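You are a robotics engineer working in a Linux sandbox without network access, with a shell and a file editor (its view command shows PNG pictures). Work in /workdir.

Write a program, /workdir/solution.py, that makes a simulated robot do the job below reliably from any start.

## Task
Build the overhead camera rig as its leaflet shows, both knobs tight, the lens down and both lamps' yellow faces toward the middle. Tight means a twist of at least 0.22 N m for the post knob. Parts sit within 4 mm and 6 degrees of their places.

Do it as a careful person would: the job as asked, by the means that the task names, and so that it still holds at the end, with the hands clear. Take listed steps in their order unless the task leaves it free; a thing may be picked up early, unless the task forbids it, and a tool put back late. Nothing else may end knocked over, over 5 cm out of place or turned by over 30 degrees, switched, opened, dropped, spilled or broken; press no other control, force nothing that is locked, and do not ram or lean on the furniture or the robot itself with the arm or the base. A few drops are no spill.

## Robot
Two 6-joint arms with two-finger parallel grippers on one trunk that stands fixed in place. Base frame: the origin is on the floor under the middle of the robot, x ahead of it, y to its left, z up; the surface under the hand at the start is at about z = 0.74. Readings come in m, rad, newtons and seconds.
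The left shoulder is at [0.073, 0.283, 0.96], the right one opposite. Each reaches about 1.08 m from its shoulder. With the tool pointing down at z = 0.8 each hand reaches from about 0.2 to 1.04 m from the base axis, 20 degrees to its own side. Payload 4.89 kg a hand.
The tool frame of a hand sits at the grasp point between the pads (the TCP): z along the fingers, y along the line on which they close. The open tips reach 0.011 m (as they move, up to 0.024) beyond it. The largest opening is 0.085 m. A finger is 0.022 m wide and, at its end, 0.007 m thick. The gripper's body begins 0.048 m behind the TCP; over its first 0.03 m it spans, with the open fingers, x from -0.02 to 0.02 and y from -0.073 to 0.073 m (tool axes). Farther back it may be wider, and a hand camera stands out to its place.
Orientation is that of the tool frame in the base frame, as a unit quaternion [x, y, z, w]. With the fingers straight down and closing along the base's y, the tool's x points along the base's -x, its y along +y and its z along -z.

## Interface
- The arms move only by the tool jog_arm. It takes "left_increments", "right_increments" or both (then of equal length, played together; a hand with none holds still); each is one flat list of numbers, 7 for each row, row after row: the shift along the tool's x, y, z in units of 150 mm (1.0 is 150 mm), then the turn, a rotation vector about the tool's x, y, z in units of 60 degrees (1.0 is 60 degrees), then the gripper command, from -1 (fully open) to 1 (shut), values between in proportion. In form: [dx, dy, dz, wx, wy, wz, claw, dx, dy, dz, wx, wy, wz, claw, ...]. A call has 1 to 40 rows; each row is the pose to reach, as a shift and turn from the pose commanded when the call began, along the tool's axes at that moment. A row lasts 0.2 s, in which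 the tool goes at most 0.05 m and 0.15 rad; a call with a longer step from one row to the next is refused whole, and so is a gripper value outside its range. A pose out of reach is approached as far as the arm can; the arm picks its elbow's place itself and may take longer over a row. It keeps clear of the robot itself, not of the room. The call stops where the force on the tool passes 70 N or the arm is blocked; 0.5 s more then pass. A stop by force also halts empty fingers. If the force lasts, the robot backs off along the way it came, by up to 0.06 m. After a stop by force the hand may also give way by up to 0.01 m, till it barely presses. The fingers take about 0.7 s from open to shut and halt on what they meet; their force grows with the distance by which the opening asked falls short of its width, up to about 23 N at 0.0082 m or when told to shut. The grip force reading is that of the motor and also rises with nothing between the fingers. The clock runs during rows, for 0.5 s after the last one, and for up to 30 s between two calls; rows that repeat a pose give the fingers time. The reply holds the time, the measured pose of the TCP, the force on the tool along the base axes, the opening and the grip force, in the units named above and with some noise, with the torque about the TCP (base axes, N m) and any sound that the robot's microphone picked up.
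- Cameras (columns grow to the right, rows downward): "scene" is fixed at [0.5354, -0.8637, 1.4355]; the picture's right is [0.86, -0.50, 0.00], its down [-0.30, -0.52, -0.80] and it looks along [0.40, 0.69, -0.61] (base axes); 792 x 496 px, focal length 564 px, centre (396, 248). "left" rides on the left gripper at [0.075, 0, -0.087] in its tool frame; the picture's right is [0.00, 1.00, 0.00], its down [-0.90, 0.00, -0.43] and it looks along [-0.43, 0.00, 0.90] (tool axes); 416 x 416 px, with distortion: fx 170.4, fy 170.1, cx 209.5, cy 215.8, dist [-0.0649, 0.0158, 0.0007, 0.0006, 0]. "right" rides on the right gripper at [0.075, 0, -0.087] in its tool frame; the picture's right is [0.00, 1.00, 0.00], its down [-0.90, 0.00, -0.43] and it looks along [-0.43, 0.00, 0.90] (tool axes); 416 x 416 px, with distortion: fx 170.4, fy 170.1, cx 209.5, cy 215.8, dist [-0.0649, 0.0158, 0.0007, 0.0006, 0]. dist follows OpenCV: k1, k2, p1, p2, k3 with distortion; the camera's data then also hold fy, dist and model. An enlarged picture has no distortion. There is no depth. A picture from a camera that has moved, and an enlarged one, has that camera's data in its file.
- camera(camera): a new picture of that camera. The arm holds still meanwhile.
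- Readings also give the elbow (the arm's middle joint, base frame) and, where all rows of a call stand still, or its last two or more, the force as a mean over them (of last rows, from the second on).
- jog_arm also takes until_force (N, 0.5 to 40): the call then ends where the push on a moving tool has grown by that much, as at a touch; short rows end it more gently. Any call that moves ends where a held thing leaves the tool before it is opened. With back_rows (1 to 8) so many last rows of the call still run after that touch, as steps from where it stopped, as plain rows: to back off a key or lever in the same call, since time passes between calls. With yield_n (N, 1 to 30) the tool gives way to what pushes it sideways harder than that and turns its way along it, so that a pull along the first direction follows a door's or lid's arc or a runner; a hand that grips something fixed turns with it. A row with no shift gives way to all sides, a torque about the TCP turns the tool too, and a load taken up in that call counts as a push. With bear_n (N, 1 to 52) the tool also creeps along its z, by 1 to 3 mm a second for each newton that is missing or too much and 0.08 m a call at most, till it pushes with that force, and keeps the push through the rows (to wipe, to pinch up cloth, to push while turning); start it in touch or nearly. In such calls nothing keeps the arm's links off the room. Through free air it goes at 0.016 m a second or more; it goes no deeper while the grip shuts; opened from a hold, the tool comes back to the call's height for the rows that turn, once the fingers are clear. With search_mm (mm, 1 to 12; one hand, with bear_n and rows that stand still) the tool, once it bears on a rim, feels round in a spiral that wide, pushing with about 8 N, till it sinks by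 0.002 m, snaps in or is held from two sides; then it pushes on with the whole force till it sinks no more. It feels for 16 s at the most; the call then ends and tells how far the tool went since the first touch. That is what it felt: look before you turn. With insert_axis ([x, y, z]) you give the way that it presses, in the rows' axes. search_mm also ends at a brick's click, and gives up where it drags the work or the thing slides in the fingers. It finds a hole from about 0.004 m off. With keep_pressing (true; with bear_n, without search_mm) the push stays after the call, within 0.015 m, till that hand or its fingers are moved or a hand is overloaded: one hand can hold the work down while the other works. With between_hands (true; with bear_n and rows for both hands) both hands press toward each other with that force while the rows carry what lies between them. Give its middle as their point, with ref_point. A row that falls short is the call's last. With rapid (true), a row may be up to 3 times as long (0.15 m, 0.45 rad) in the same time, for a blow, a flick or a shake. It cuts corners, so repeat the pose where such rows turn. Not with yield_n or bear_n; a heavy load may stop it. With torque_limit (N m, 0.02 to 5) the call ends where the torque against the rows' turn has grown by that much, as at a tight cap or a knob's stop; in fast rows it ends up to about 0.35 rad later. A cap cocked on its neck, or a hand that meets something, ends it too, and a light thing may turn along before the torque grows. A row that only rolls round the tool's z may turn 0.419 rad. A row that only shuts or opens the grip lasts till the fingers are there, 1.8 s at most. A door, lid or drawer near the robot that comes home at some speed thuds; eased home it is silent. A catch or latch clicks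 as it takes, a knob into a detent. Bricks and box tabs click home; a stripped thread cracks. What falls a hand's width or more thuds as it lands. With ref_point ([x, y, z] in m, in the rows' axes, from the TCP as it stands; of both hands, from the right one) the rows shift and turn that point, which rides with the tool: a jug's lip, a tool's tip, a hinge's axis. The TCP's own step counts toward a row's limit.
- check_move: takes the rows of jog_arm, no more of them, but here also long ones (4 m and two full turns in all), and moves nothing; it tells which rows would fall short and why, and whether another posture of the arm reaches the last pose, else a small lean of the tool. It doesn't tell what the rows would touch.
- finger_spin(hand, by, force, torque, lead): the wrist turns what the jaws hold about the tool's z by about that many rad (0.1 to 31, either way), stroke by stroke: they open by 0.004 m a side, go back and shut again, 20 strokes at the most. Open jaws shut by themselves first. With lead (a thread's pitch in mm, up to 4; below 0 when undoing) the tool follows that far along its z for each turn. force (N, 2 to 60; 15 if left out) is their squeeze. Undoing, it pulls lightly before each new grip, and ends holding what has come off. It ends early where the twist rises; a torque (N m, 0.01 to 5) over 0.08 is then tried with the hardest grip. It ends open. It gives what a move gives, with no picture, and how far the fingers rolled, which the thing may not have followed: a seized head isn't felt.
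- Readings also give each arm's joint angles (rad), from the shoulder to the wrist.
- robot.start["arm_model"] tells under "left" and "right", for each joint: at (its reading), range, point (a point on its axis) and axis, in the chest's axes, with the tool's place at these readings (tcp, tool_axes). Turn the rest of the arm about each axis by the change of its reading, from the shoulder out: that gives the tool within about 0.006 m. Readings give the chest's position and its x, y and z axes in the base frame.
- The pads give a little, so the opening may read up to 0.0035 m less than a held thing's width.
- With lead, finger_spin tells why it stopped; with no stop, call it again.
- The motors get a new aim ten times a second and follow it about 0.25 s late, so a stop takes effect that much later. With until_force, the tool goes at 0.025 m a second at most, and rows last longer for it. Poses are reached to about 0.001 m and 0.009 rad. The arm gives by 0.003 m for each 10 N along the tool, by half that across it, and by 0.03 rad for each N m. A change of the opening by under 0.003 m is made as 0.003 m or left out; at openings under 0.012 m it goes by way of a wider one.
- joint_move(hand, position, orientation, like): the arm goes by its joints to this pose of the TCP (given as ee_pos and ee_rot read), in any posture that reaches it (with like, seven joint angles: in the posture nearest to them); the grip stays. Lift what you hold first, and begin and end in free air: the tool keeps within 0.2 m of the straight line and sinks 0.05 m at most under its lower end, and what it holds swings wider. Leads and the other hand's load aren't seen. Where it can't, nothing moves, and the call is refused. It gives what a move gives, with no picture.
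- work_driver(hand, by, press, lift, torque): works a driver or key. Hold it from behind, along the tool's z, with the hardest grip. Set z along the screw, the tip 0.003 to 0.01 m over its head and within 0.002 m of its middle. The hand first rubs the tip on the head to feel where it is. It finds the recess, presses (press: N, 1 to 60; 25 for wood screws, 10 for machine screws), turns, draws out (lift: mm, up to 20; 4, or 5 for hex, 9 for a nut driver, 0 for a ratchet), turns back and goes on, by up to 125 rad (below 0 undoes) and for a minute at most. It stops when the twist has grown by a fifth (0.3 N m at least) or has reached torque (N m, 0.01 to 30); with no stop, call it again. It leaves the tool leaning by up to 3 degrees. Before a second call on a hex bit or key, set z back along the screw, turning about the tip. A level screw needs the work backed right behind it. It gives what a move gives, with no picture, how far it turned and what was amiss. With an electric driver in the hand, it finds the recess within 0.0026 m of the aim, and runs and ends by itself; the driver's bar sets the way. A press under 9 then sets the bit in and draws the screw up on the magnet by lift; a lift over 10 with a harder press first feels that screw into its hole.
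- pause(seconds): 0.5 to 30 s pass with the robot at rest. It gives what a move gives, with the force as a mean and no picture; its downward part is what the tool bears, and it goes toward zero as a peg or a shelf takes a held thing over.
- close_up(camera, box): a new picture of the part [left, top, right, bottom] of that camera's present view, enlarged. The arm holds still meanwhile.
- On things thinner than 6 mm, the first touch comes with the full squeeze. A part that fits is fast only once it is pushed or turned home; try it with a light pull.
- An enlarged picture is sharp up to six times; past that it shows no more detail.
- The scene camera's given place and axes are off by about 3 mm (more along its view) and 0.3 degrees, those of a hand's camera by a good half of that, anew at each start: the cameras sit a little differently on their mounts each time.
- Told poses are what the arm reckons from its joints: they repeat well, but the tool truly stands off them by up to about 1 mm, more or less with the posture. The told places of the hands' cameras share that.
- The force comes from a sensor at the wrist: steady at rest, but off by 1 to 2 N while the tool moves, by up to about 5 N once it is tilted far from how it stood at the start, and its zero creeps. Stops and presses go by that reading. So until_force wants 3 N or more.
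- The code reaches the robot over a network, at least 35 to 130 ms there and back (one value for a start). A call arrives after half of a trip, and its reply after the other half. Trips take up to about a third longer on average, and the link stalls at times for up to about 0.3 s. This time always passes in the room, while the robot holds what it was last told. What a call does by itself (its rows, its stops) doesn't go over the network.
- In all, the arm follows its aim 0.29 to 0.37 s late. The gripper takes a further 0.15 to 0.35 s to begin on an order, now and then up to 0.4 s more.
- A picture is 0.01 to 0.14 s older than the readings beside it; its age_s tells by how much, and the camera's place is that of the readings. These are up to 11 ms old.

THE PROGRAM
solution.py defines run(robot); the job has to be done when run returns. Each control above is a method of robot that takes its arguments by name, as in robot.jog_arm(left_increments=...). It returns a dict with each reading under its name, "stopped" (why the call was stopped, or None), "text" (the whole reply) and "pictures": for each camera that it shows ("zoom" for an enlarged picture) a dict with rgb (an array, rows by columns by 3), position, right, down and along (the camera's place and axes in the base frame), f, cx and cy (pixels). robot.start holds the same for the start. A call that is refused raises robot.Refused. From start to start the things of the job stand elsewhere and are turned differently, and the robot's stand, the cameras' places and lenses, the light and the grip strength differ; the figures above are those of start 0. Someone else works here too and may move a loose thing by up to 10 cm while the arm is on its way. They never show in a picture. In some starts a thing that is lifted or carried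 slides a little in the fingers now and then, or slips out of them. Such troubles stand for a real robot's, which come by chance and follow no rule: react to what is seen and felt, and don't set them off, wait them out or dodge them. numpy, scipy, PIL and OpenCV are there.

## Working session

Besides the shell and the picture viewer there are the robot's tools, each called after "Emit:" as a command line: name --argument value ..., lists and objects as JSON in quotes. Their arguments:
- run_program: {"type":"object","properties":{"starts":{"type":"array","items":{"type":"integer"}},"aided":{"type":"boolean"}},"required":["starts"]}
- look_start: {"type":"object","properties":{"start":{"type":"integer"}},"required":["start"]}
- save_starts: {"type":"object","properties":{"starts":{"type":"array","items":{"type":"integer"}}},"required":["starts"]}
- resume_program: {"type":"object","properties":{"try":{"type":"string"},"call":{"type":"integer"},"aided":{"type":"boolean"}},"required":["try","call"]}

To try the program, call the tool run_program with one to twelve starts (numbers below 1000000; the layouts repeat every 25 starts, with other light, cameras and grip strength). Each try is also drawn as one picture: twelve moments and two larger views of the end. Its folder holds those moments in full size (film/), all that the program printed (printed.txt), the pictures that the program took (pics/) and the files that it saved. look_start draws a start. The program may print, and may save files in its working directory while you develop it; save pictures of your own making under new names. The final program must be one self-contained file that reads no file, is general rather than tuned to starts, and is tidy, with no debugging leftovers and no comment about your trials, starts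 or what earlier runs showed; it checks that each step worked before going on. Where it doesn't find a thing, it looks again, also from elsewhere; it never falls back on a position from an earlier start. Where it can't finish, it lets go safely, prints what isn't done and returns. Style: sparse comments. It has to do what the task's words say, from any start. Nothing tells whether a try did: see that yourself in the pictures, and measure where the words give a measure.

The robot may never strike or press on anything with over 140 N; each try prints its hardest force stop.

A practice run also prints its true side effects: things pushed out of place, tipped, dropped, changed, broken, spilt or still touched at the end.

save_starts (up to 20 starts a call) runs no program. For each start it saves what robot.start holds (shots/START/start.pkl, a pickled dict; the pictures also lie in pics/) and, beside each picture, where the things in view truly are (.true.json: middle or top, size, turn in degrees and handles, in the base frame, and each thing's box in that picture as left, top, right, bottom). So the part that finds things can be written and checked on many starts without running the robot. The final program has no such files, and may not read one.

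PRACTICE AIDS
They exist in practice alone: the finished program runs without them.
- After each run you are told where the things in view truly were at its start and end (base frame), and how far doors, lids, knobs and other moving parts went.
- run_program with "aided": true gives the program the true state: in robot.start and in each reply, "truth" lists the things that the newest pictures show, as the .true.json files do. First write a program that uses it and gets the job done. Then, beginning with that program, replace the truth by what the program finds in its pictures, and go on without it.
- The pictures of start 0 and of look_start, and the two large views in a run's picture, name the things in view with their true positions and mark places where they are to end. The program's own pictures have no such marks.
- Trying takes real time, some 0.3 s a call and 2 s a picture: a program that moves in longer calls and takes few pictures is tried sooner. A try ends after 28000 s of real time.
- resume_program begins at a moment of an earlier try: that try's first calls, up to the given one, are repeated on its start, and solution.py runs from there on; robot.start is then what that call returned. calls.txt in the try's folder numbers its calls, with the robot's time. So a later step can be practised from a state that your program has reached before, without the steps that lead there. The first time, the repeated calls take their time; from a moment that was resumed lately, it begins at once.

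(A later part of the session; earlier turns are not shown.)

```bash
cd /workdir && cat src/50_arm.py src/55_plan.py
```

```text
# ---------------------------------------------------------------- driving an arm

class Trouble(Exception):
    """Something did not go as planned; a new look and a new try may mend it."""


def between(A, B, shares):
    shares = np.asarray(shares, float)[:, None]
    out = np.repeat(A[None], len(shares), axis=0)
    out[:, :3, :3] = A[:3, :3] @ rot(shares * rotvec(A[:3, :3].T @ B[:3, :3]))
    out[:, :3, 3] += shares * (B[:3, 3] - A[:3, 3])
    return out


def line(A, B, step):
    turn = norm(rotvec(A[:3, :3].T @ B[:3, :3]))
    count = int(max(norm(B[:3, 3] - A[:3, 3]) / step, turn / min(0.13, step * 8))) + 1
    return list(between(A, B, np.arange(1, count + 1) / count))


class Link:
    """The robot's controls, with its newest readings."""

    def __init__(self, robot):
        self.robot = robot
        self.readings = robot.start

    def call(self, control, **arguments):
        try:
            reply = getattr(self.robot, control)(**arguments)
        except self.robot.Refused as refusal:
            raise Trouble(f"{control} was refused: {refusal}") from None
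        if "t" in reply:
            self.readings = reply
        return reply

    def play(self, paths, **options):
        """Takes each arm through its tool poses and tells why it stopped early, if it did."""
        origins = {arm: arm.T for arm in paths}
        for first in range(0, len(next(iter(paths.values()))), 40):
            rows = {}
            for arm, path in paths.items():
                part = np.array(path[first:first + 40])
                steps = untwist(inverse(origins[arm]) @ part) / np.repeat([0.15, np.pi / 3], 3)
                rows[arm.name + "_increments"] = np.c_[steps, np.full(len(part), arm.claw)].ravel().tolist()
                origins[arm] = part[-1]
            stopped = self.call("jog_arm", **rows, **options)["stopped"]
            if stopped:
                return stopped
        return None


class Arm:
    def __init__(self, link, name):
        self.link, self.name = link, name
        self.side = 1 if name == "left" else -1
        self.bias = np.eye(4)
        self.lens = View(link.readings["pictures"][name], name)
        self.mount = self.told_mount = inverse(self.T) @ self.lens.told
        self.wood = None
        self.claw = -1.0
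        self.shut = False
        self.load = None
        self.held = self.gripped = None
        self.grip_width = self.clearest = 0.0

    def reading(self, what):
        return np.array(self.link.readings[f"{self.name}_{what}"], float)

    @property
    def reckoned(self):
        return pose(Rotation.from_quat(self.reading("ee_rot")).as_matrix(), self.reading("ee_pos"))

    @property
    def T(self):
        return self.reckoned @ self.bias

    @property
    def joints(self):
        return solve_joints(self.side, self.T)[0]

    @property
    def width(self):
        return float(self.reading("grip_width"))

    @property
    def force(self):
        return self.reading("ft_force")

    @property
    def holds(self):
        return self.width > 0.4 * self.grip_width

    @property
    def balls(self):
        """Balls in the tool's frame that cover the gripper and its load."""
        balls = hand_balls(round(self.width / MM))
        if self.load is None:
            return balls
        own = self.load.kind.shape.balls
        return np.vstack([balls, np.c_[apply(self.held, own[:, :3]), own[:, 3]]])

    def play(self, path, **options):
        return self.link.play({self: path}, **options)

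    def glide(self, T, step=0.015, hold=2, **options):
        return self.play(line(self.T, T, step) + [T] * hold, **options)

    def jaws(self, width):
        self.claw, self.shut = float(np.clip(1 - 2 * width / OPEN, -1, 1)), False
        self.play([self.T])
        self.play([self.T] * 2)

    def grip(self, width=0.0):
        self.jaws(width)
        self.shut = True

    def pinches(self, shape, T):
        """Whether both pads would touch a shape at that pose."""
        half, end = self.width / 2 / MM, tip(self.width) / MM
        pads = [patch((-8, 0, 8), [k * half], end - np.arange(0, 36, 4)) for k in (-1, 1)]
        return all(shape.distance(apply(inverse(T) @ self.T, pad)).min() < 2.5 * MM for pad in pads)

    def settle(self, goal, point=(0, 0, 0)):
        """Trims the pose, in the steps that the arm can make, so that a point of the tool's frame comes right."""
        for _ in range(4):
            error = inverse(self.T) @ goal
            turn = rotvec(error[:3, :3])
            turn[np.abs(turn) < 0.0048] = 0
            shift = apply(error, point) - rot(turn) @ point
            shift[np.abs(shift) < 0.65 * MM] = 0
            if not (turn.any() or shift.any()):
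                return
            self.glide(self.T @ pose(rot(turn), shift), step=0.008)

    def picture(self, box):
        reply = self.link.call("close_up", camera=self.name, box=[int(v) for v in box])
        view = View(reply["pictures"]["zoom"], self.name)
        view.tool = view.told @ inverse(self.told_mount)
        self.bias = inverse(self.reckoned) @ view.tool
        view.T = view.tool @ self.mount
        view.blinds = [(hand_shape(round(self.width / MM)), view.tool)]
        view.wood = self.wood
        return view

    def sees(self, tool, points, bodies):
        """Which of the points the camera would show with the tool at that pose."""
        self.lens.T = tool @ self.mount
        hidden = self.lens.hidden(points, [(hand_shape(round(self.width / MM)), tool), *bodies])
        return self.lens.inside(self.lens.project(points), 8) & ~hidden

    def look(self, points, margin=10):
        """An enlarged picture of those of the points that the camera sees."""
        self.lens.T = self.T @ self.mount
        uv = self.lens.project(points)
        uv = uv[self.lens.inside(uv) & ((points - self.lens.eye) @ self.lens.T[:3, 2] > 0.02)]
        if not len(uv):
            raise Trouble("the place is out of the camera's view")
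        size = np.clip(np.ptp(uv, axis=0).max() + 2 * margin, 72, self.lens.size.min() - 4)
        corner = np.clip((uv.min(0) + uv.max(0) - size) / 2, 2, self.lens.size - 2 - size)
        return self.picture([*corner, *(corner + size)])

    def calibrate(self):
        """Finds where the camera truly sits, from how it sees the open pads."""
        pads = pad_edges(round(self.width / MM, 1))
        view = self.look(apply(self.T, pads.points), margin=16)
        view.T, view.blinds = view.told, []
        fit = fit_edges(pads, self.T, [view], self.T, [7 * MM] * 3 + [0] * 3, [4 * MM] * 3 + [0.001] * 3)
        if fit.score > 0.45:
            self.mount = inverse(fit.T) @ view.told


# ---------------------------------------------------------------- free ways and grips

FAR = 0.06
BACK = 0.045
SLACKS = (0.024, 0.014, 0.008)


def arm_balls(side, q, balls):
    T, links = forward(side, q)
    return np.concatenate([apply(T, balls[:, :3]), links], axis=-2), np.r_[balls[:, 3], LINK_RADII]


def gap_to_parts(centres, radii, parts):
    points = centres.reshape(-1, 3)
    room = np.broadcast_to(radii + FAR, centres.shape[:-1]).flatten()
    for part in parts:
        shape = part.kind.shape
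        near = np.flatnonzero(norm(points - part.middle) < room + norm(shape.bounds[1] - part.kind.middle))
        room[near] = np.minimum(room[near], shape.distance(apply(inverse(part.T), points[near])))
    return (room.reshape(centres.shape[:-1]) - radii).min(-1)


def gap_to_table(centres, radii, table):
    return (table.distance(centres) - radii).min(-1)


def gap_to_balls(centres, radii, others, other_radii):
    large, other_large = radii > 0.013, other_radii > 0.013
    apart = norm(centres[..., large, None, :] - others[..., None, other_large, :])
    return (apart - radii[large, None] - other_radii[other_large]).min((-1, -2))


class Space:
    """The room round an arm with its load."""

    def __init__(self, arm, table, parts, other):
        self.side, self.balls, self.table, self.parts = arm.side, arm.balls, table, parts
        self.other = arm_balls(other.side, other.joints, other.balls)
        self.load = None if arm.load is None else apply(arm.held, arm.load.kind.middle)[None]
        self.margins = (0.025, 0.01) if arm.load is None else (0.035, 0.022, 0.01, 0.005)

    def gaps(self, q):
        """To the parts, the table and the other arm; and how well an empty hand keeps high, or a load over the table."""
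        centres, radii = arm_balls(self.side, q, self.balls)
        if self.load is None:
            care = (centres[..., 2] - radii).min(-1) - TABLE - 0.075
        else:
            care = 0.4 * self.table.inside(apply(forward(self.side, q)[0], self.load)[..., 0, :]) - 0.005
        return np.stack([gap_to_parts(centres, radii, self.parts), gap_to_table(centres, radii, self.table),
                         gap_to_balls(centres, radii, *self.other) - 0.02, care], axis=-1)

    def allows(self, tools, margin):
        q, spare = solve_joints(self.side, tools)
        return (spare > 0) & (self.gaps(q)[..., :3].min(-1) > margin)


class Router:
    """A way through free air, in straight stretches of the joints."""

    def __init__(self, space, start, goal):
        self.side, self.balls, self.gaps, self.margins = space.side, space.balls, space.gaps, space.margins
        self.slopes = np.array([0.15, 0.15, 0.15, 0.4 if space.load is None else 0.05])
        self.tools = np.array([start, goal])
        self.ends, spare = solve_joints(self.side, self.tools)
        self.end_gaps = self.gaps(self.ends)
        if spare[1] < -6 * MM or self.end_gaps[1, :3].min() < -MM:
            raise Trouble("the hand has no room where it is to go")

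    def clear(self, q, margin):
        away = norm(forward(self.side, q)[0][:, None, :3, 3] - self.tools[:, :3, 3])
        needed = (self.end_gaps - 1.5 * MM + away[..., None] * self.slopes).min(1)
        return np.all(self.gaps(q) >= np.minimum(needed, margin), axis=-1)

    def stretch(self, a, b, step):
        centres = arm_balls(self.side, np.linspace(a, b, 5), self.balls)[0]
        return np.linspace(a, b, int(norm(np.diff(centres, axis=0)).max(1).sum() / step) + 2)

    def stations(self):
        tools = []
        for share, turn in itertools.product((0, 0.5, 1), repeat=2):
            T = forward(self.side, self.ends[0] + turn * (self.ends[1] - self.ends[0]))[0]
            T[:3, 3] = self.tools[0, :3, 3] + share * (self.tools[1, :3, 3] - self.tools[0, :3, 3])
            inward = unit((shoulder(self.side) - T[:3, 3]) * [1, 1, 0])
            tools += [shifted(T, Z * rise + inward * back)
                      for rise in (0.0, 0.03, 0.07, 0.12, 0.19, 0.27) for back in (0, 0.06, 0.14, 0.24)]
        tools = np.array(tools)
        chance = np.random.default_rng(0)
        tools = np.concatenate([tools, shifted(tools, chance.normal(0, 0.06, (len(tools), 3)))])
        q, spare = solve_joints(self.side, tools)
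        return q[(spare > 0) & (tools[:, 0, 3] > 0.36)]

    def corners(self, margin):
        if self.clear(self.stretch(*self.ends, 0.008), margin).all():
            return self.ends
        stations = self.stations()
        nodes = np.vstack([self.ends, stations[self.clear(stations, margin)]])
        places = np.c_[forward(self.side, nodes)[0][:, :3, 3], 0.1 * nodes[:, 3:]]
        lengths = norm(places[:, None] - places) + 0.05
        checked = set()
        for _ in range(400):
            before = dijkstra(lengths, indices=1, return_predecessors=True)[1]
            if before[0] < 0:
                break
            way = [0]
            while way[-1] != 1:
                way.append(before[way[-1]])
            for i, j in zip(way, way[1:]):
                if (i, j) not in checked and not self.clear(self.stretch(nodes[i], nodes[j], 0.012), margin).all():
                    near = np.outer(*(np.exp(-norm(places - places[k]) / 0.07) for k in (i, j)))
                    lengths += 0.25 * (near + near.T) * (lengths > 0)
                    lengths[i, j] = lengths[j, i] = 0
                    break
                checked.add((i, j))
            else:
                return nodes[way]
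        return None

    def rows(self):
        """Tool poses for the way, closer together where it is narrow."""
        corners = next((way for way in map(self.corners, self.margins) if way is not None), None)
        if corners is None:
            raise Trouble("there is no free way")
        rows = []
        for a, b in zip(corners, corners[1:]):
            q = self.stretch(a, b, 0.003)
            tools = forward(self.side, q)[0]
            moves = untwist(inverse(tools[:-1]) @ tools[1:])
            room = ndimage.minimum_filter1d(self.gaps(q)[1:, :3].min(1), 11)
            pace = np.clip(0.008 + 0.6 * room, 0.008, 0.042)
            time = np.cumsum(np.maximum(norm(moves[:, :3]) / pace, norm(moves[:, 3:]) / (pace * 3)) + 1e-9)
            at = np.interp(np.linspace(0, time[-1], int(time[-1]) + 2)[1:], np.r_[0, time], np.linspace(0, 1, len(q)))
            rows += [*forward(self.side, a + at[:, None] * (b - a))[0], tools[-1], tools[-1]]
        return rows


@dataclass
class Grips:
    poses: np.ndarray
    widths: np.ndarray
    costs: np.ndarray


def make_grips(shape, pinches):
    found = []
    for pinch in pinches:
        axis = np.array(pinch.axis, float)
        down = unit(axis * axis[2] - Z) if abs(axis[2]) < 0.9 else X
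        balls = hand_balls(round(pinch.width))
        body = balls[balls[:, 3] > 0.01]
        for flip, angle, reach in itertools.product((1, -1), pinch.angles, pinch.reaches):
            z = rot(axis * angle * DEG) @ down
            G = pose(np.stack([np.cross(flip * axis, z), flip * axis, z], axis=1),
                     np.array(pinch.point) * MM - z * (tip(pinch.width * MM) - reach * MM))
            if (shape.distance(apply(G, body[:, :3])) - body[:, 3]).min() > 2 * MM:
                found.append((G, pinch.width * MM, pinch.cost + 0.03 * (pinch.reaches[0] - reach)))
    return Grips(*map(np.array, zip(*found)))


@lru_cache
def grips_of(kind):
    return make_grips(kind.shape, kind.pinches)


def backed(T, by=BACK):
    return shifted(T, -by * T[..., :3, 2])


@dataclass
class Access:
    """For each grip on a part at some place: the cost of having the tool there, its pose and its opening."""
    costs: np.ndarray
    tools: np.ndarray
    openings: np.ndarray


def tool_access(side, tools, widths, rise, table, parts, supports=(), lenience=0.0):
    """Costs and openings for tool poses that are come to along the fingers and left upward, or the reverse."""
    stops = np.stack([tools, backed(tools, BACK / 2), backed(tools), shifted(tools, Z * rise / 2), shifted(tools, Z * rise)], 1)
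    q, spare = solve_joints(side, stops)
    costs, openings = np.full(len(tools), np.inf), np.zeros(len(tools))
    others = [part for part in parts if part not in supports]
    possible = (spare.min(1) > -3 * lenience) & (tools[:, 2, 2] < 0.1) & (np.ptp(q[..., 5], axis=1) < 1)
    possible &= tools[:, 2] @ [0.075, 0, -0.087, 1] > TABLE + 0.02
    for width in np.unique(widths):
        chosen = np.flatnonzero(possible & (widths == width))
        shut = arm_balls(side, q[chosen], hand_balls(round(width / MM)))
        low = np.minimum(gap_to_table(*shut, table), gap_to_parts(*shut, supports)).min(1, initial=1)
        body = (shut[0][..., shut[1] > 0.01, :], shut[1][shut[1] > 0.01])
        narrow = np.minimum(gap_to_parts(*shut, others), gap_to_table(*body, table) - 4 * MM).min(1, initial=1)
        keep = np.minimum(low - 1.4 * MM, narrow - 2.5 * MM) > -lenience
        chosen, narrow = chosen[keep], narrow[keep]
        for slack in SLACKS:
            opening = min(OPEN, width + slack)
            wide = arm_balls(side, q[chosen, :3], hand_balls(round(opening / MM)))
            low = np.minimum(gap_to_table(*wide, table), gap_to_parts(*wide, supports)).min(1, initial=1)
            room = np.minimum(narrow, gap_to_parts(*wide, others).min(1, initial=1))
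            cost = 80 * (np.maximum(0.012 - room, 0) + 0.4 * (SLACKS[0] - slack)) ** 1.2
            cost = np.where(np.minimum(low - 1.4 * MM, room - 2.5 * MM) > -lenience, cost, np.inf)
            better = cost < costs[chosen]
            costs[chosen[better]], openings[chosen[better]] = cost[better], opening
    lean = np.arccos(np.clip(-tools[:, 2, 2], -1, 1))
    strain = 15 * np.maximum(0.02 - spare.min(1), 0) + 0.04 * np.abs(q[:, 0, 5]) + 0.3 * q[:, 0, 4] ** 2
    return costs + 0.5 * lean ** 2 + strain, openings


def access(side, kind, T, rise, table, parts, supports=(), allowed=None):
    grips = grips_of(kind)
    chosen = np.arange(len(grips.costs)) if allowed is None else np.flatnonzero(allowed)
    tools = T @ kind.symmetries[:, None] @ grips.poses[chosen]
    costs, openings = (values.reshape(tools.shape[:2]) for values in tool_access(
        side, tools.reshape(-1, 4, 4), np.tile(grips.widths[chosen], kind.turns), rise, table, parts, supports))
    best = costs.argmin(0), np.arange(len(chosen))
    out = Access(np.full(len(grips.costs), np.inf), np.zeros_like(grips.poses), np.zeros(len(grips.costs)))
    out.costs[chosen], out.tools[chosen], out.openings[chosen] = costs[best], tools[best], openings[best]
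    return out


@dataclass
class Carry:
    """One arm takes a part with the tool at one pose and lets go of it at another."""
    cost: float
    side: int
    width: float
    take: np.ndarray
    take_opening: float
    put: np.ndarray


def best_carry(side, kind, take, put):
    grips = grips_of(kind)
    costs = grips.costs + take.costs + put.costs
    k = costs.argmin()
    return Carry(costs[k], side, grips.widths[k], take.tools[k], take.openings[k], put.tools[k])
```

```bash
cd /workdir && cat src/60_layout.py
```

```text
# ---------------------------------------------------------------- the leaflet, and where things are to go

LIFT = 0.03
HOVER = 0.014
SAG = 4 * MM


@dataclass(eq=False)
class Seat:
    kind: Kind
    on: "Seat"
    T: np.ndarray
    part: Part = None
    studs: tuple = ()
    tight: bool = False

    @property
    def done(self):
        return self.part is not None and (self.tight or self.kind.name != "knob")

    def nominal(self, base):
        return base if self.on is None else self.on.nominal(base) @ self.T

    @property
    def rise(self):
        return self.kind.depth * MM + HOVER


def leaflet():
    """The seats in the order of the steps. On the base, x points to the right and y to the back."""
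    def seat(name, on, x, y, z, yaw=0):
        seats.append(Seat(KINDS[name], on, flat(x * MM, y * MM, z * MM, yaw * DEG)))
        return seats[-1]

    seats = []
    base = seat("base", None, 0, 0, 0)
    seat("dish", base, 0, 20, 12)
    lamps = [seat("lamp", base, side * 105, -35, 12, -side * 90) for side in (-1, 1)]
    for lamp in lamps:
        seat("hood", lamp, 0, 0, 52)
    posts = [seat("post", base, side * 150, 20, 12) for side in (-1, 1)]
    bar = seat("bar", base, 0, 20, 182)
    bar.studs = posts
    for post in posts:
        seat("knob", post, 0, 0, 180)
    seat("camera", seat("cradle", bar, 0, 0, 10), 0, 0, -14)
    seat("windscreen", seat("microphone", bar, 100, 0, 10), 0, 0, 40)
    return seats


SOCKETS = np.array([[-150, 20, 28], [150, 20, 28]]) * MM
SIDES = (1, -1)


def shoulder_distance(points):
    return np.min([norm((points - shoulder(side))[..., :2]) for side in SIDES], axis=0)


def is_upright(tools):
    return tools[..., 2, 2] < -0.999


class Layout:
    """What stands where, and plans that follow from that."""

    def __init__(self):
        self.table = Table()
        self.parts = []
        self.seats = leaflet()
        self.traces = {}

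    @property
    def base(self):
        return self.seats[0].part

    @property
    def rig(self):
        return [seat.part for seat in self.seats if seat.part]

    @property
    def loose(self):
        return [part for part in self.parts if part not in self.rig]

    @property
    def missing(self):
        return [kind for kind in KINDS.values() for _ in range(kind.count - sum(p.kind is kind for p in self.parts))]

    def last_seat(self, kind):
        return [seat for seat in self.seats if seat.kind is kind][-1]

    def besides(self, part):
        return [other for other in self.parts if other is not part]

    def forget(self, part):
        self.parts = self.besides(part)
        self.traces[part.kind] = part.middle

    def move(self, part, T):
        """Gives a part a new pose, and with it all that is mounted on it."""
        for seat in self.seats:
            if seat.part and seat.on and seat.on.part is part:
                self.move(seat.part, T @ inverse(part.T) @ seat.part.T)
        part.T = trued(T)

    def at_step(self, seat, base, part):
        """The rig and the other loose parts as they will stand when it is this seat's turn."""
        earlier = self.seats[:self.seats.index(seat)]
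        gone = [kind for kind in KINDS.values() if all(s in earlier for s in self.seats if s.kind is kind)]
        rig = [Part(s.kind, s.nominal(base)) for s in earlier]
        return rig, [other for other in self.loose if other is not part and other.kind not in gone]

    def takes(self, part, T, parts, allowed=None):
        return {side: access(side, part.kind, T, LIFT, self.table, parts,
                             allowed=None if allowed is None else np.isfinite(allowed[side].costs)) for side in SIDES}

    def puts(self, seat, base, rig, loose):
        supports = [part for part in rig if part.kind is seat.on.kind]
        allowed = is_upright(grips_of(seat.kind).poses) if seat.kind.name == "knob" else None
        return {side: access(side, seat.kind, seat.nominal(base), seat.rise, self.table, rig + loose, supports, allowed)
                for side in SIDES}

    @staticmethod
    def carry(kind, takes, puts):
        return min((best_carry(side, kind, takes[side], puts[side]) for side in SIDES), key=lambda carry: carry.cost)

    def direct(self, part, seat, base):
        rig, loose = self.at_step(seat, base, part)
        puts = self.puts(seat, base, rig, loose)
        return self.carry(part.kind, self.takes(part, part.T, rig + loose, puts), puts)

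    def order_twins(self):
        """Of two like seats, the one farther from the parts comes first, so that the other is not in the way."""
        def rank(seat):
            places = [part.middle for part in self.parts if part.kind is seat.kind]
            return list(KINDS).index(seat.kind.name), -norm(seat.nominal(self.base.T)[:3, 3] - np.mean(places, axis=0))
        self.seats = sorted(self.seats, key=rank)

    def pairing(self, kind):
        """The open seats of a kind, each with the loose part that suits it best and the direct carry."""
        seats = [seat for seat in self.seats if seat.kind is kind and not seat.part]
        parts = [part for part in self.loose if part.kind is kind]
        carries = {(seat, part): self.direct(part, seat, self.base.T) for seat in seats for part in parts}
        order = min(itertools.permutations(parts), key=lambda order: sum(
            min(carries[pair].cost, 4) * weight for pair, weight in zip(zip(seats, order), (1.05, 1))))
        return [(seat, part, carries[seat, part]) for seat, part in zip(seats, order)]

    def shut_in(self, part, seat):
        """Whether the rig will be in the way of the hand that fetches a part when its turn comes."""
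        if part.middle[0] > self.base.middle[0] and self.direct(part, seat, self.base.T).cost > 2:
            return True
        takes = self.takes(part, part.T, sum(self.at_step(seat, self.base.T, part), []))
        return min((take.costs + grips_of(part.kind).costs).min() for take in takes.values()) > 1.5

    def free_places(self, part, goal, parts, rest):
        """Poses on the table with room round them, the handiest first."""
        kind = part.kind
        spots = np.array(list(itertools.product(np.arange(0.63, 1.0, 0.015), np.arange(-0.62, 0.5, 0.02))))
        turns = kind.turns if abs(rot(rest)[2, 2]) > 0.9 else 1
        yaws = [0.0] if turns > 4 else np.arange(0, 2 * np.pi / turns, np.pi / 6)
        turned = twist(np.outer(yaws, [0, 0, 0, 0, 0, 1])) @ kind.resting(rest)
        places = shifted(np.tile(turned, (len(spots), 1, 1)), np.repeat(np.c_[spots, np.full(len(spots), TABLE)], len(yaws), 0))
        balls = kind.shape.balls[::1 + len(kind.shape.balls) // 50]
        centres = apply(places, np.vstack([balls[:, :3], kind.shape.corners[:4]]))
        radii = np.r_[balls[:, 3], np.zeros(4)]
        middles = apply(places, kind.middle[None])[:, 0]
        keep = self.table.covers(centres, 8 * MM).all(1) & (shoulder_distance(middles) < 0.9)
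        places, centres, middles = places[keep], centres[keep], middles[keep]
        room = np.minimum(gap_to_parts(centres, radii, parts), self.table.clutter(centres).min(1) - 0.02)
        costs = 25 * np.maximum(0.05 - room, 0) + 0.7 * norm(middles - part.middle) + 0.7 * norm(middles - goal[:3, 3])
        costs += 5 * np.maximum(0.67 - middles[:, 0], 0) + 5 * np.maximum(shoulder_distance(middles) - 0.8, 0)
        costs[room < 0.014] = np.inf
        while len(costs) and np.isfinite(costs.min()):
            k = costs.argmin()
            yield costs[k], places[k]
            alike = np.sum(places[:, :3, :3] * places[k, :3, :3], axis=(1, 2)) > 2.9
            costs[(norm(middles - middles[k]) < 0.05) & alike] = np.inf
            costs += 0.15 * alike + 0.15 * (norm(middles - middles[k]) < 0.05)

    def staging(self, part, seat, base, keep_out=()):
        """The cheapest way to set a part down out of the way, lying so that it can later go to its seat."""
        rig, loose = self.at_step(seat, base, part)
        kind, now = part.kind, self.besides(part)
        takes, puts = self.takes(part, part.T, now), self.puts(seat, base, rig, loose)
        best = np.inf, None, None
        for rest in kind.rests[:kind.rest_of(part.T) + 1]:
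            usual = rest is kind.rests[0]
            places = self.free_places(part, seat.nominal(base), [*now, *keep_out, *rig[:1]], rest)
            for tried, (cost, place) in enumerate(itertools.islice(places, 60)):
                if best[0] < 1 + 0.15 * tried:
                    break
                first = self.carry(kind, takes, self.takes(part, shifted(place, Z * SAG * (not usual)), now, takes))
                if cost + first.cost < best[0]:
                    later = self.carry(kind, self.takes(part, place, rig + loose, puts), puts).cost
                    cost += first.cost + (later if usual else min(later, 4))
                    best = min(best, (cost, first, place), key=lambda option: option[0])
            if best[1]:
                break
        return best

    def clearing(self, part):
        """A loose neighbour of a part that is hemmed in, with a way to set it down elsewhere."""
        balls = part.kind.shape.balls
        gaps = {other: gap_to_parts(apply(part.T, balls[:, :3]), balls[:, 3], [other]) for other in self.loose}
        for other in sorted(gaps, key=gaps.get):
            if other is not part and gaps[other] < FAR:
                _, carry, place = self.staging(other, self.last_seat(other.kind), self.base.T, [Part(self.base.kind, flat(*part.middle))])
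                if carry:
                    return other, carry, place
        raise Trouble(f"the {part.kind.name} cannot be taken as it lies")

    def base_way(self):
        """Poses through which to slide the base so that its knobs come within reach, and what lies in that way."""
        start = pulled = self.base.T
        along = start[:3, 0] * -np.sign(start[0, 0])
        while shoulder_distance(apply(pulled, SOCKETS)).max() > 0.985 and abs(along[0]) > 0.5:
            pulled = shifted(pulled, 0.02 * along)
        yaws = [turn + tilt * DEG for turn in (np.pi / 2, -np.pi / 2) for tilt in (-6, 0, 6)
                if abs(wrap(turn - yaw_of(start))) < 2.1]
        goals = np.array([start] + [flat(x, y, start[2, 3], yaw) for x in np.arange(0.74, 0.88, 0.01)
                                    for y in np.arange(-0.16, 0.13, 0.01) for yaw in yaws])
        knobs = apply(goals, SOCKETS)
        goals = goals[(shoulder_distance(knobs).max(1) < 0.857) & (shoulder_distance(knobs.mean(1)) < 0.88)]
        outline = np.c_[rectangle(170, 70, 6) * MM]
        options = []
        for goal in goals:
            way = np.concatenate([between(start, pulled, np.linspace(0, 1, 4)), between(pulled, goal, np.linspace(0, 1, 9))])
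            corners = apply(way, outline)
            if self.table.covers(corners, 5 * MM).all() and self.table.clutter(corners).min() > 0.012:
                travel = norm(corners[-1] - corners[0]).max()
                gaps = [self.gap_to_way(part, way) for part in self.loose] if travel > MM else []
                blockers = [part for part, gap in zip(self.loose, gaps) if gap < 0.014]
                tight = sum(30 * (0.03 - gap) for gap in gaps if 0.014 <= gap < 0.03)
                options.append((len(blockers) + 4 * travel + tight, pulled, goal, way, blockers))
        if not options:
            raise Trouble("the base cannot be brought within reach")
        return min(options, key=lambda option: option[0])[1:]

    def gap_to_way(self, part, way):
        balls = part.kind.shape.balls
        local = np.abs(apply(inverse(way), apply(part.T, balls[:, :3]))[..., :2])
        gaps = (norm(np.maximum(local - [0.17, 0.07], 0)) - balls[:, 3]).min(1)
        return min(gaps[-1] - (6 * MM if part.kind.name == "bar" else 0), gaps.min() + 6 * MM)

    def socket_grips(self, side, socket, way):
        """Tool poses along the way, and what each grip costs up to each of its poses."""
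        grips = make_grips(self.base.kind.shape, [Pinch(SOCKETS[socket] / MM, axis, 30.8, (9, 5)) for axis in (X, Y)])
        tools = way[:, None] @ grips.poses
        costs, openings = (values.reshape(tools.shape[:2]) for values in tool_access(
            side, tools.reshape(-1, 4, 4), np.tile(grips.widths, len(way)), 0.0, self.table, self.besides(self.base)))
        roll = solve_joints(side, tools)[0][..., 5]
        costs[1:][np.abs(np.diff(roll, axis=0)) > 1] = np.inf
        return tools, np.maximum.accumulate(costs + grips.costs, axis=0), openings

    def drag(self, goal, hands):
        """For the longest stretch toward the goal that one hold allows: each side's tool poses and openings."""
        way = between(self.base.T, goal, np.linspace(0, 1, 7))
        grips = {key: self.socket_grips(*key, way) for key in itertools.product(SIDES, (0, 1))}
        teams = [((1, 0), (-1, 1)), ((1, 1), (-1, 0))] if hands == 2 else [(key,) for key in grips]
        for last in range(len(way) - 1, 0, -1):
            options = []
            for team in teams:
                for choice in itertools.product(*[np.argsort(grips[key][1][last])[:8] for key in team]):
                    cost = sum(grips[key][1][last, k] for key, k in zip(team, choice))
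                    options.append((cost, {key[0]: (grips[key][0][:last + 1, k], grips[key][2][:last + 1, k])
                                           for key, k in zip(team, choice)}))
            for cost, holds in sorted(options, key=lambda option: option[0]):
                if not np.isfinite(cost):
                    break
                bodies = [arm_balls(side, solve_joints(side, np.concatenate([tools, backed(tools)]))[0], hand_balls(60))
                          for side, (tools, _) in holds.items()]
                if hands == 1 or gap_to_balls(*bodies[0], *bodies[1]).min() > 0.03:
                    return way[:last + 1], holds
        raise Trouble("the base cannot be taken by its sockets")
```

```bash
cd /workdir && cat src/70_hands.py
```

```text
# ---------------------------------------------------------------- looking closely, taking and putting

VIEW_OFFSETS = np.array(list(itertools.product((BACK, 0.075), (0, 0.03, 0.07), (0, -0.04, 0.04), (0.028, 0.014, 0))))
SPIN, PITCH, TIGHT = 14.0, 1.25 * MM, 0.45
HOPS = np.vstack([np.zeros((1, 3)), circle(1.7, 0, n=6)[[0, 3, 1, 4, 2, 5]], circle(3.2, 0, n=10)]) * MM


class Lost(Trouble):
    def __init__(self, part):
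        super().__init__(f"the {part.kind.name} is not where it was")
        self.part = part


def nearest_alike(kind, T, reference):
    copies = T @ kind.symmetries
    return copies[np.sum(copies[:, :3, :3] * reference[:3, :3], axis=(1, 2)).argmax()]


def apart(kind, A, B):
    """How far two poses of a part differ, in place and in angle."""
    A = nearest_alike(kind, A, B)
    angle = angle_between(A[:3, 2], B[:3, 2]) if kind.turns > 4 else norm(rotvec(A[:3, :3].T @ B[:3, :3]))
    return norm(apply(A, kind.middle) - apply(B, kind.middle)), angle


def sits_right(kind, T, home):
    shift = apply(T, kind.middle) - apply(home, kind.middle)
    return norm(shift[:2]) < 3 * MM and abs(shift[2]) < 4 * MM and apart(kind, T, home)[1] < 5 * DEG


def padded(points, margin):
    return np.vstack([points + margin * d for d in (X, Y, Z, -X, -Y, -Z)])


def outline_of(part):
    corners = part.kind.shape.corners
    return apply(part.T, corners[::1 + len(corners) // 60])


class Hands:
    def __init__(self, robot):
        self.link = Link(robot)
        self.arms = {arm.side: arm for arm in (Arm(self.link, name) for name in HANDS)}
        self.layout = Layout()

    def space(self, arm):
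        return Space(arm, self.layout.table, self.layout.besides(arm.load), self.arms[-arm.side])

    def go(self, arm, T):
        stopped = arm.play(Router(self.space(arm), arm.T, T).rows())
        if stopped and arm.load and "left the tool" in stopped:
            self.check_load(arm)
            stopped = arm.play(Router(self.space(arm), arm.T, T).rows())
        if stopped or norm(arm.T[:3, 3] - T[:3, 3]) > 0.01:
            raise Trouble(f"the {arm.name} arm did not arrive ({stopped})")

    def park(self, arm):
        T = pose(DOWN, (0.44, arm.side * 0.6, 1.06))
        if norm(arm.T[:3, 3] - T[:3, 3]) > 0.02:
            self.go(arm, T)

    def withdraw(self):
        for arm in self.arms.values():
            self.park(arm)

    def engage(self, side, opening):
        """The arm of that side, with the other one out of its way."""
        self.park(self.arms[-side])
        self.arms[side].jaws(opening)
        return self.arms[side]

    def bodies_besides(self, *parts):
        return [part.body for part in self.layout.parts if part not in parts]

    def stereo(self, arm, tools, part, points, margin):
        """Two enlarged pictures of points on a part, from either side of a spot near one of the tool poses."""
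        offsets = np.tile(VIEW_OFFSETS, (len(tools), 1))
        back, rise, along, aside = offsets.T[..., None]
        tools = np.repeat(tools, len(VIEW_OFFSETS), axis=0)
        tools = shifted(tools, Z * rise - tools[:, :3, 2] * back + tools[:, :3, 0] * along)
        pairs = np.stack([shifted(tools, side * tools[:, :3, 1] * aside) for side in SIDES], axis=1)
        costs = 5 * norm((tools @ arm.mount)[:, :3, 3] - points.mean(0)) - 30 * aside[:, 0] + 2 * np.abs(along[:, 0])
        costs[~self.space(arm).allows(pairs, 0.012).all(1)] = np.inf
        best, bodies = (np.inf, backed(np.stack([tools[0]] * 2), 0)), self.bodies_besides(part)
        for k in np.argsort(costs):
            if costs[k] >= best[0]:
                break
            hidden = 1 - np.mean([arm.sees(T, points, bodies) for T in pairs[k]])
            best = min(best, (costs[k] + 1.5 * hidden + 9 * (hidden > 0.97), pairs[k]), key=lambda option: option[0])
        views = []
        for T in sorted(best[1], key=lambda T: norm(T[:3, 3] - arm.T[:3, 3])):
            self.go(arm, T)
            views.append(arm.look(padded(points, margin), margin=2))
        return views

    def measure_loose(self, arm, part, tool):
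        """Measures a loose part anew from close by; tells whether it lay about as thought."""
        views = self.stereo(arm, [tool], part, outline_of(part), 12 * MM)
        level = abs(outline_of(part)[:, 2].min() - TABLE) < 5 * MM and not part.askew
        found = fit_resting(part.kind, part.T, views, self.bodies_besides(part), 8 * MM, True, 3 * MM, 1e-4 if level else 0.1)
        seen = max(found, key=lambda other: other.score * (1 if apart(part.kind, other.T, part.T)[1] < 1 else 0.8))
        T = nearest_alike(part.kind, seen.T, part.T)
        note("  loose", part.kind.name, [round(other.score, 2) for other in found], step(flat(*part.middle), T, part.T))
        if seen.score < 0.2:
            raise Lost(part)
        shift, turn = apart(part.kind, T, part.T)
        self.layout.move(part, T)
        return shift < 7 * MM and turn < 8 * DEG

    def measure_fixed(self, arm, part, tools, site, radius):
        """The pose of a part of the rig as this arm sees it round the site."""
        shape = part.kind.shape
        points = apply(part.T, shape.corners)
        points = points[norm(points - site) < radius]
        views = self.stereo(arm, tools, part, points[::1 + len(points) // 40], 8 * MM)
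        tilt = MM / norm(shape.bounds[1] - part.kind.middle)
        frame = pose(None, site)
        turn = np.pi / 5 if part.kind.name == "knob" else 0.0
        fit = fit_edges(shape, part.T, views, frame, [4.5 * MM] * 3 + [0, 0, turn],
                        [3 * MM] * 3 + [tilt, tilt, 2 * tilt + turn], self.bodies_besides(part))
        note("  fixed", part.kind.name, round(fit.score, 2), fit.count, step(frame, fit.T, part.T), fit.sigma[:3] * 1000)
        return fit

    def check_load(self, arm):
        """Makes sure that the load is still held, and follows it if it has slid; tells whether it has."""
        part = arm.load
        kind, shape, (rock, spin) = part.kind, part.kind.shape, part.kind.play
        part.T = arm.T @ arm.held
        if not arm.holds:
            raise Trouble(f"the {kind.name} has left the fingers")
        view = arm.look(padded(outline_of(part), 6 * MM), margin=2)
        tool = view.tool
        T, closing = tool @ arm.gripped, tool[:3, 1]
        across = unit(np.cross(closing, Z))
        frame = pose(np.stack([across, closing, np.cross(across, closing)], axis=1), apply(tool, Z * (tip(arm.width) - 8 * MM)))
        firm = refine_edges(shape, tool @ arm.held, [view], frame, [0.07 * MM] * 3 + [rock / 8, 0.001, spin / 8], prior=T)
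        spans, loose = [6 * MM, 0, 6 * MM, 0, 6 * DEG, spin * (spin > 0.1)], [4 * MM, 0.5 * MM, 4 * MM, rock, 0.1, spin]
        sunk = fit_edges(shape, T, [view], frame, [0, *spans[1:]], [0.3 * MM, 0.3 * MM, MM, rock, 0.012, spin])
        fit = fit_edges(shape, T, [view], frame, spans, loose)
        if fit.score < 0.42:
            view = arm.look(padded(outline_of(Part(kind, T)), 0.035), margin=2)
            wide = fit_edges(shape, shifted(T, -Z * 0.01), [view], frame, [0.028, 0, 0.028, 0, 0.6, 0],
                             [0.03, 0.5 * MM, 0.03, rock, 0.5, spin])
            view = arm.look(padded(outline_of(Part(kind, wide.T)), 6 * MM), margin=2)
            wide = refine_edges(shape, wide.T, [view], frame, loose)
            note("  wide", round(wide.score, 2), wide.count, arm.pinches(shape, wide.T), step(frame, wide.T, T))
            if arm.pinches(shape, wide.T) and wide.count > 0.4 * fit.count and wide.score > fit.score + 0.04:
                fit = wide
        best = max((firm, 1.0), (sunk, 0.84), (fit, 0.75), key=lambda option: option[0].score * option[1])[0]
        slid = best is not firm
        note("  load", "" if not slid else "SUNK" if best is sunk else "SLID", [round(f.score, 2) for f in (firm, sunk, fit)], step(frame, best.T, T), arm.width)
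        if max(fit.score, firm.score) < min(0.35, 0.65 * arm.clearest):
            raise Trouble(f"the {kind.name} does not show in the fingers")
        part.T, arm.held, arm.clearest = best.T, inverse(tool) @ best.T, max(arm.clearest, best.score)
        if slid:
            arm.gripped = arm.held
        return slid

    def close_in(self, arm, part, goal):
        self.go(arm, backed(goal))
        view = arm.look(padded(outline_of(part), 8 * MM))
        last = refine_edges(part.kind.shape, part.T, [view], pose(None, goal[:3, 3]), [MM] * 3 + [0.005] * 3, self.bodies_besides(part))
        note("  last", round(last.score, 2), last.count)
        if last.count > 30 and last.score < 0.2:
            raise Lost(part)
        start = backed(goal, 0.028)
        stopped = arm.glide(start, step=0.005, until_force=8)
        if not stopped:
            arm.settle(start)
            stopped = arm.glide(shifted(arm.T, goal[:3, 3] - arm.T[:3, 3]), step=0.004, until_force=6)
        if stopped:
            arm.glide(backed(goal))
            raise Trouble("the fingers met something")

    def take(self, arm, part, carry):
        """Lifts a part; tells if instead it lay so differently that a new plan is needed."""
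        grip = inverse(part.T) @ carry.take
        if not self.measure_loose(arm, part, carry.take):
            return False
        self.close_in(arm, part, part.T @ grip)
        arm.grip(max(0.0, carry.width - part.kind.squash * MM))
        note("  grip", arm.name, arm.width, carry.width, untwist(inverse(part.T @ grip) @ arm.T) * 1000)
        if not -0.2 * carry.width - 3 * MM < arm.width - carry.width < 3 * MM:
            raise Trouble(f"the fingers did not get the {part.kind.name}")
        arm.load, arm.grip_width, arm.clearest = part, arm.width, 0.42
        arm.held = arm.gripped = twist(untwist(inverse(arm.T) @ part.T @ grip) * [1, 0, 1, 0, 1, 0]) @ inverse(grip)
        arm.glide(shifted(arm.T, Z * LIFT), step=0.008)
        self.check_load(arm)
        return True

    def way_to_put(self, arm, T, rise, support=None):
        """The cost, the part's pose and the opening for putting the load at a pose with the hold it has."""
        kind, parts = arm.load.kind, self.layout.besides(arm.load)
        copies = T @ kind.symmetries
        supports = [part for part in parts if support and part.kind is support]
        costs, openings = tool_access(arm.side, copies @ inverse(arm.held), np.full(len(copies), arm.width), rise,
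                                      self.layout.table, parts, supports, lenience=1.4 * MM)
        return costs.min(), copies[costs.argmin()], openings[costs.argmin()]

    def bring(self, arm, T, height, support=None):
        """Carries the load to that height over a pose, high at first in case it has slid."""
        for _ in range(5):
            cost, T, opening = self.way_to_put(arm, T, height, support)
            if not np.isfinite(cost):
                break
            tools = np.array([shifted(T, Z * (height + extra)) @ inverse(arm.held) for extra in (0.035, 0.02, 0.008, 0)])
            allowed = self.space(arm).allows(tools, 0.0)
            self.go(arm, tools[allowed.argmax() if allowed.any() else -1])
            if self.check_load(arm):
                continue
            stopped = arm.glide(tools[-1], step=0.005, until_force=6)
            if not self.check_load(arm) and not stopped:
                return T, opening
        raise Trouble(f"the {arm.load.kind.name} cannot be put as it is held")

    def lower(self, arm, by, force):
        return arm.glide(shifted(arm.T, -Z * by), step=0.0013, hold=0, until_force=force)

    def let_go(self, arm, opening):
        arm.jaws(opening)
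        arm.load = None
        arm.glide(backed(arm.T), step=0.01)

    def set_down(self, arm, place):
        part = arm.load
        over, opening = self.bring(arm, shifted(place, Z * SAG), 5 * MM)
        self.lower(arm, 16 * MM, 4)
        note("  set down", (arm.T @ arm.held)[2, 3] - place[2, 3], arm.force)
        tool = arm.T
        self.let_go(arm, opening)
        part.T, part.askew = shifted(over, -Z * SAG), False
        self.measure_loose(arm, part, tool)

    def set_aside(self, arm):
        """Lays the load on a free place, whichever way the hold allows."""
        part = arm.load
        arm.glide(shifted(arm.T, Z * (part.kind.depth * MM + HOVER)), step=0.004, until_force=12)
        self.check_load(arm)
        for rest in part.kind.rests:
            for _, place in itertools.islice(self.layout.free_places(part, part.T, self.layout.besides(part), rest), 40):
                if self.way_to_put(arm, shifted(place, Z * SAG), LIFT)[0] < 1.5:
                    return self.set_down(arm, place)
        raise Trouble(f"there is no place for the {part.kind.name}")

    def drop_off(self, arm):
        """Lowers a load of unknown pose over a free place till it touches, and lets go."""
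        part = arm.load
        for _, place in itertools.islice(self.layout.free_places(part, part.T, self.layout.besides(part), part.kind.rests[0]), 40):
            T = pose(arm.T[:3, :3], apply(place, part.kind.middle) * [1, 1, 0] + Z * (TABLE + 0.15))
            if self.space(arm).allows(np.array([T, shifted(T, -Z * 0.06)]), 0.01).all():
                self.go(arm, T)
                break
        for _ in range(4):
            if arm.glide(shifted(arm.T, -Z * 0.06), step=0.002, hold=0, until_force=5):
                break
        self.layout.forget(part)
        self.let_go(arm, min(OPEN, arm.width + SLACKS[0]))

    def hook(self, arm, touch, choice):
        """Hangs a corner of the tilted hood over the lamp's top and swings the rest of it down from there."""
        corners = rectangle(25, 13, 0) * MM
        corner = corners[np.argsort(norm(apply(touch, corners) - shoulder(arm.side)))[choice % 4]]
        out = np.sign(corner)

        def tool(tilt, aside, height):
            swing = pose(rot(np.cross(Z, out * [6.5, 12, 0]) * DEG * tilt), corner + (out * aside + Z * height) * MM)
            return touch @ swing @ pose(None, -corner) @ inverse(arm.held)
        stops = [shifted(arm.T, Z * 5 * MM), tool(1, 3.3, 5), tool(1, 3.3, -3.3), tool(1, -3, -3.3), tool(0, -3, -4), tool(0, 0, -8)]
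        arm.glide(stops[0], step=0.005)
        if arm.play([T for A, B in zip(stops, stops[1:]) for T in [*line(A, B, 0.003), B, B]], until_force=10):
            arm.glide(shifted(arm.T, Z * 0.012), step=0.005)
            arm.glide(stops[0], step=0.005)

    def insert(self, arm, home):
        """Lowers the load into its seat; where it meets the rim, it feels for the hole and tries round about."""
        kind = arm.load.kind
        depth, seated = kind.depth * MM, kind.proud * MM + 2.2 * MM

        def height():
            return (arm.T @ arm.held)[2, 3] - home[2, 3]

        ahead = arm.T[:3, 0] - arm.T[:3, 2] * np.sign(arm.T[2, 0])
        for tried, hop in enumerate(apply(flat(0, 0, 0, np.arctan2(ahead[1], ahead[0])), HOPS)):
            entry = shifted(home, hop + Z * (depth + 5 * MM)) @ inverse(arm.held)
            arm.glide(entry, step=0.005)
            arm.settle(entry, arm.held[:3, 3])
            off = step(home, arm.T @ arm.held, home)
            stopped = self.lower(arm, depth + 11 * MM, 4 if kind.gentle else 7)
            note("  probe", hop[:2] * 1000, off, "->", round(height() * 1000, 1), bool(stopped))
            if kind.name == "hood" and abs(height() - depth) < 4 * MM:
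                self.hook(arm, shifted(home, hop / 2 + Z * (height() + 0.5 * MM)), tried)
                note("  hook", round(height() * 1000, 1))
            begun = seated < height() < depth - 4 * MM
            if kind.feel and (begun or (seated < height() < depth + 3 * MM and not hop.any())):
                arm.play([arm.T] * 2, bear_n=20, search_mm=4, insert_axis=(-arm.T[2, :3]).tolist())
                note("  search", step(home, arm.T @ arm.held, home))
                stopped = None
            elif begun:
                stopped = self.lower(arm, height() + 9 * MM, 7 if kind.gentle else 20)
                note("  push", round(height() * 1000, 1), bool(stopped))
            if not stopped or not arm.holds:
                self.check_load(arm)
            if height() < -4 * MM:
                raise Trouble(f"the {kind.name} did not meet its seat")
            if height() < seated:
                return
            arm.glide(shifted(arm.T, Z * (depth + 5 * MM - height())), step=0.005)
            self.check_load(arm)
        raise Trouble(f"the {kind.name} does not go into its seat")

    def tighten(self, arm, home, proud):
        """Spins the knob down its stud, with the hand set right over it again after each few turns."""
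        top = arm.T[2, 3] - home[2, 3] - proud
        arm.load = None
        for spins in range(1, 8):
            reply = self.link.call("finger_spin", hand=arm.name, by=SPIN, force=15, torque=TIGHT, lead=PITCH / MM)
            arm.claw = 1 - 2 * arm.width / OPEN
            note("  spin", (arm.T[:3, 3] - home[:3, 3]) * 1000, reply["fingers rolled"], reply["stopped"])
            if reply["stopped"]:
                return "torque" in reply["stopped"]
            left = max(0.0, proud - spins * SPIN / (2 * np.pi) * PITCH)
            arm.glide(flat(*(home[:3, 3] + Z * (top + left)), yaw_of(arm.T @ pose(DOWN))) @ pose(DOWN), step=0.004)
        return False
```

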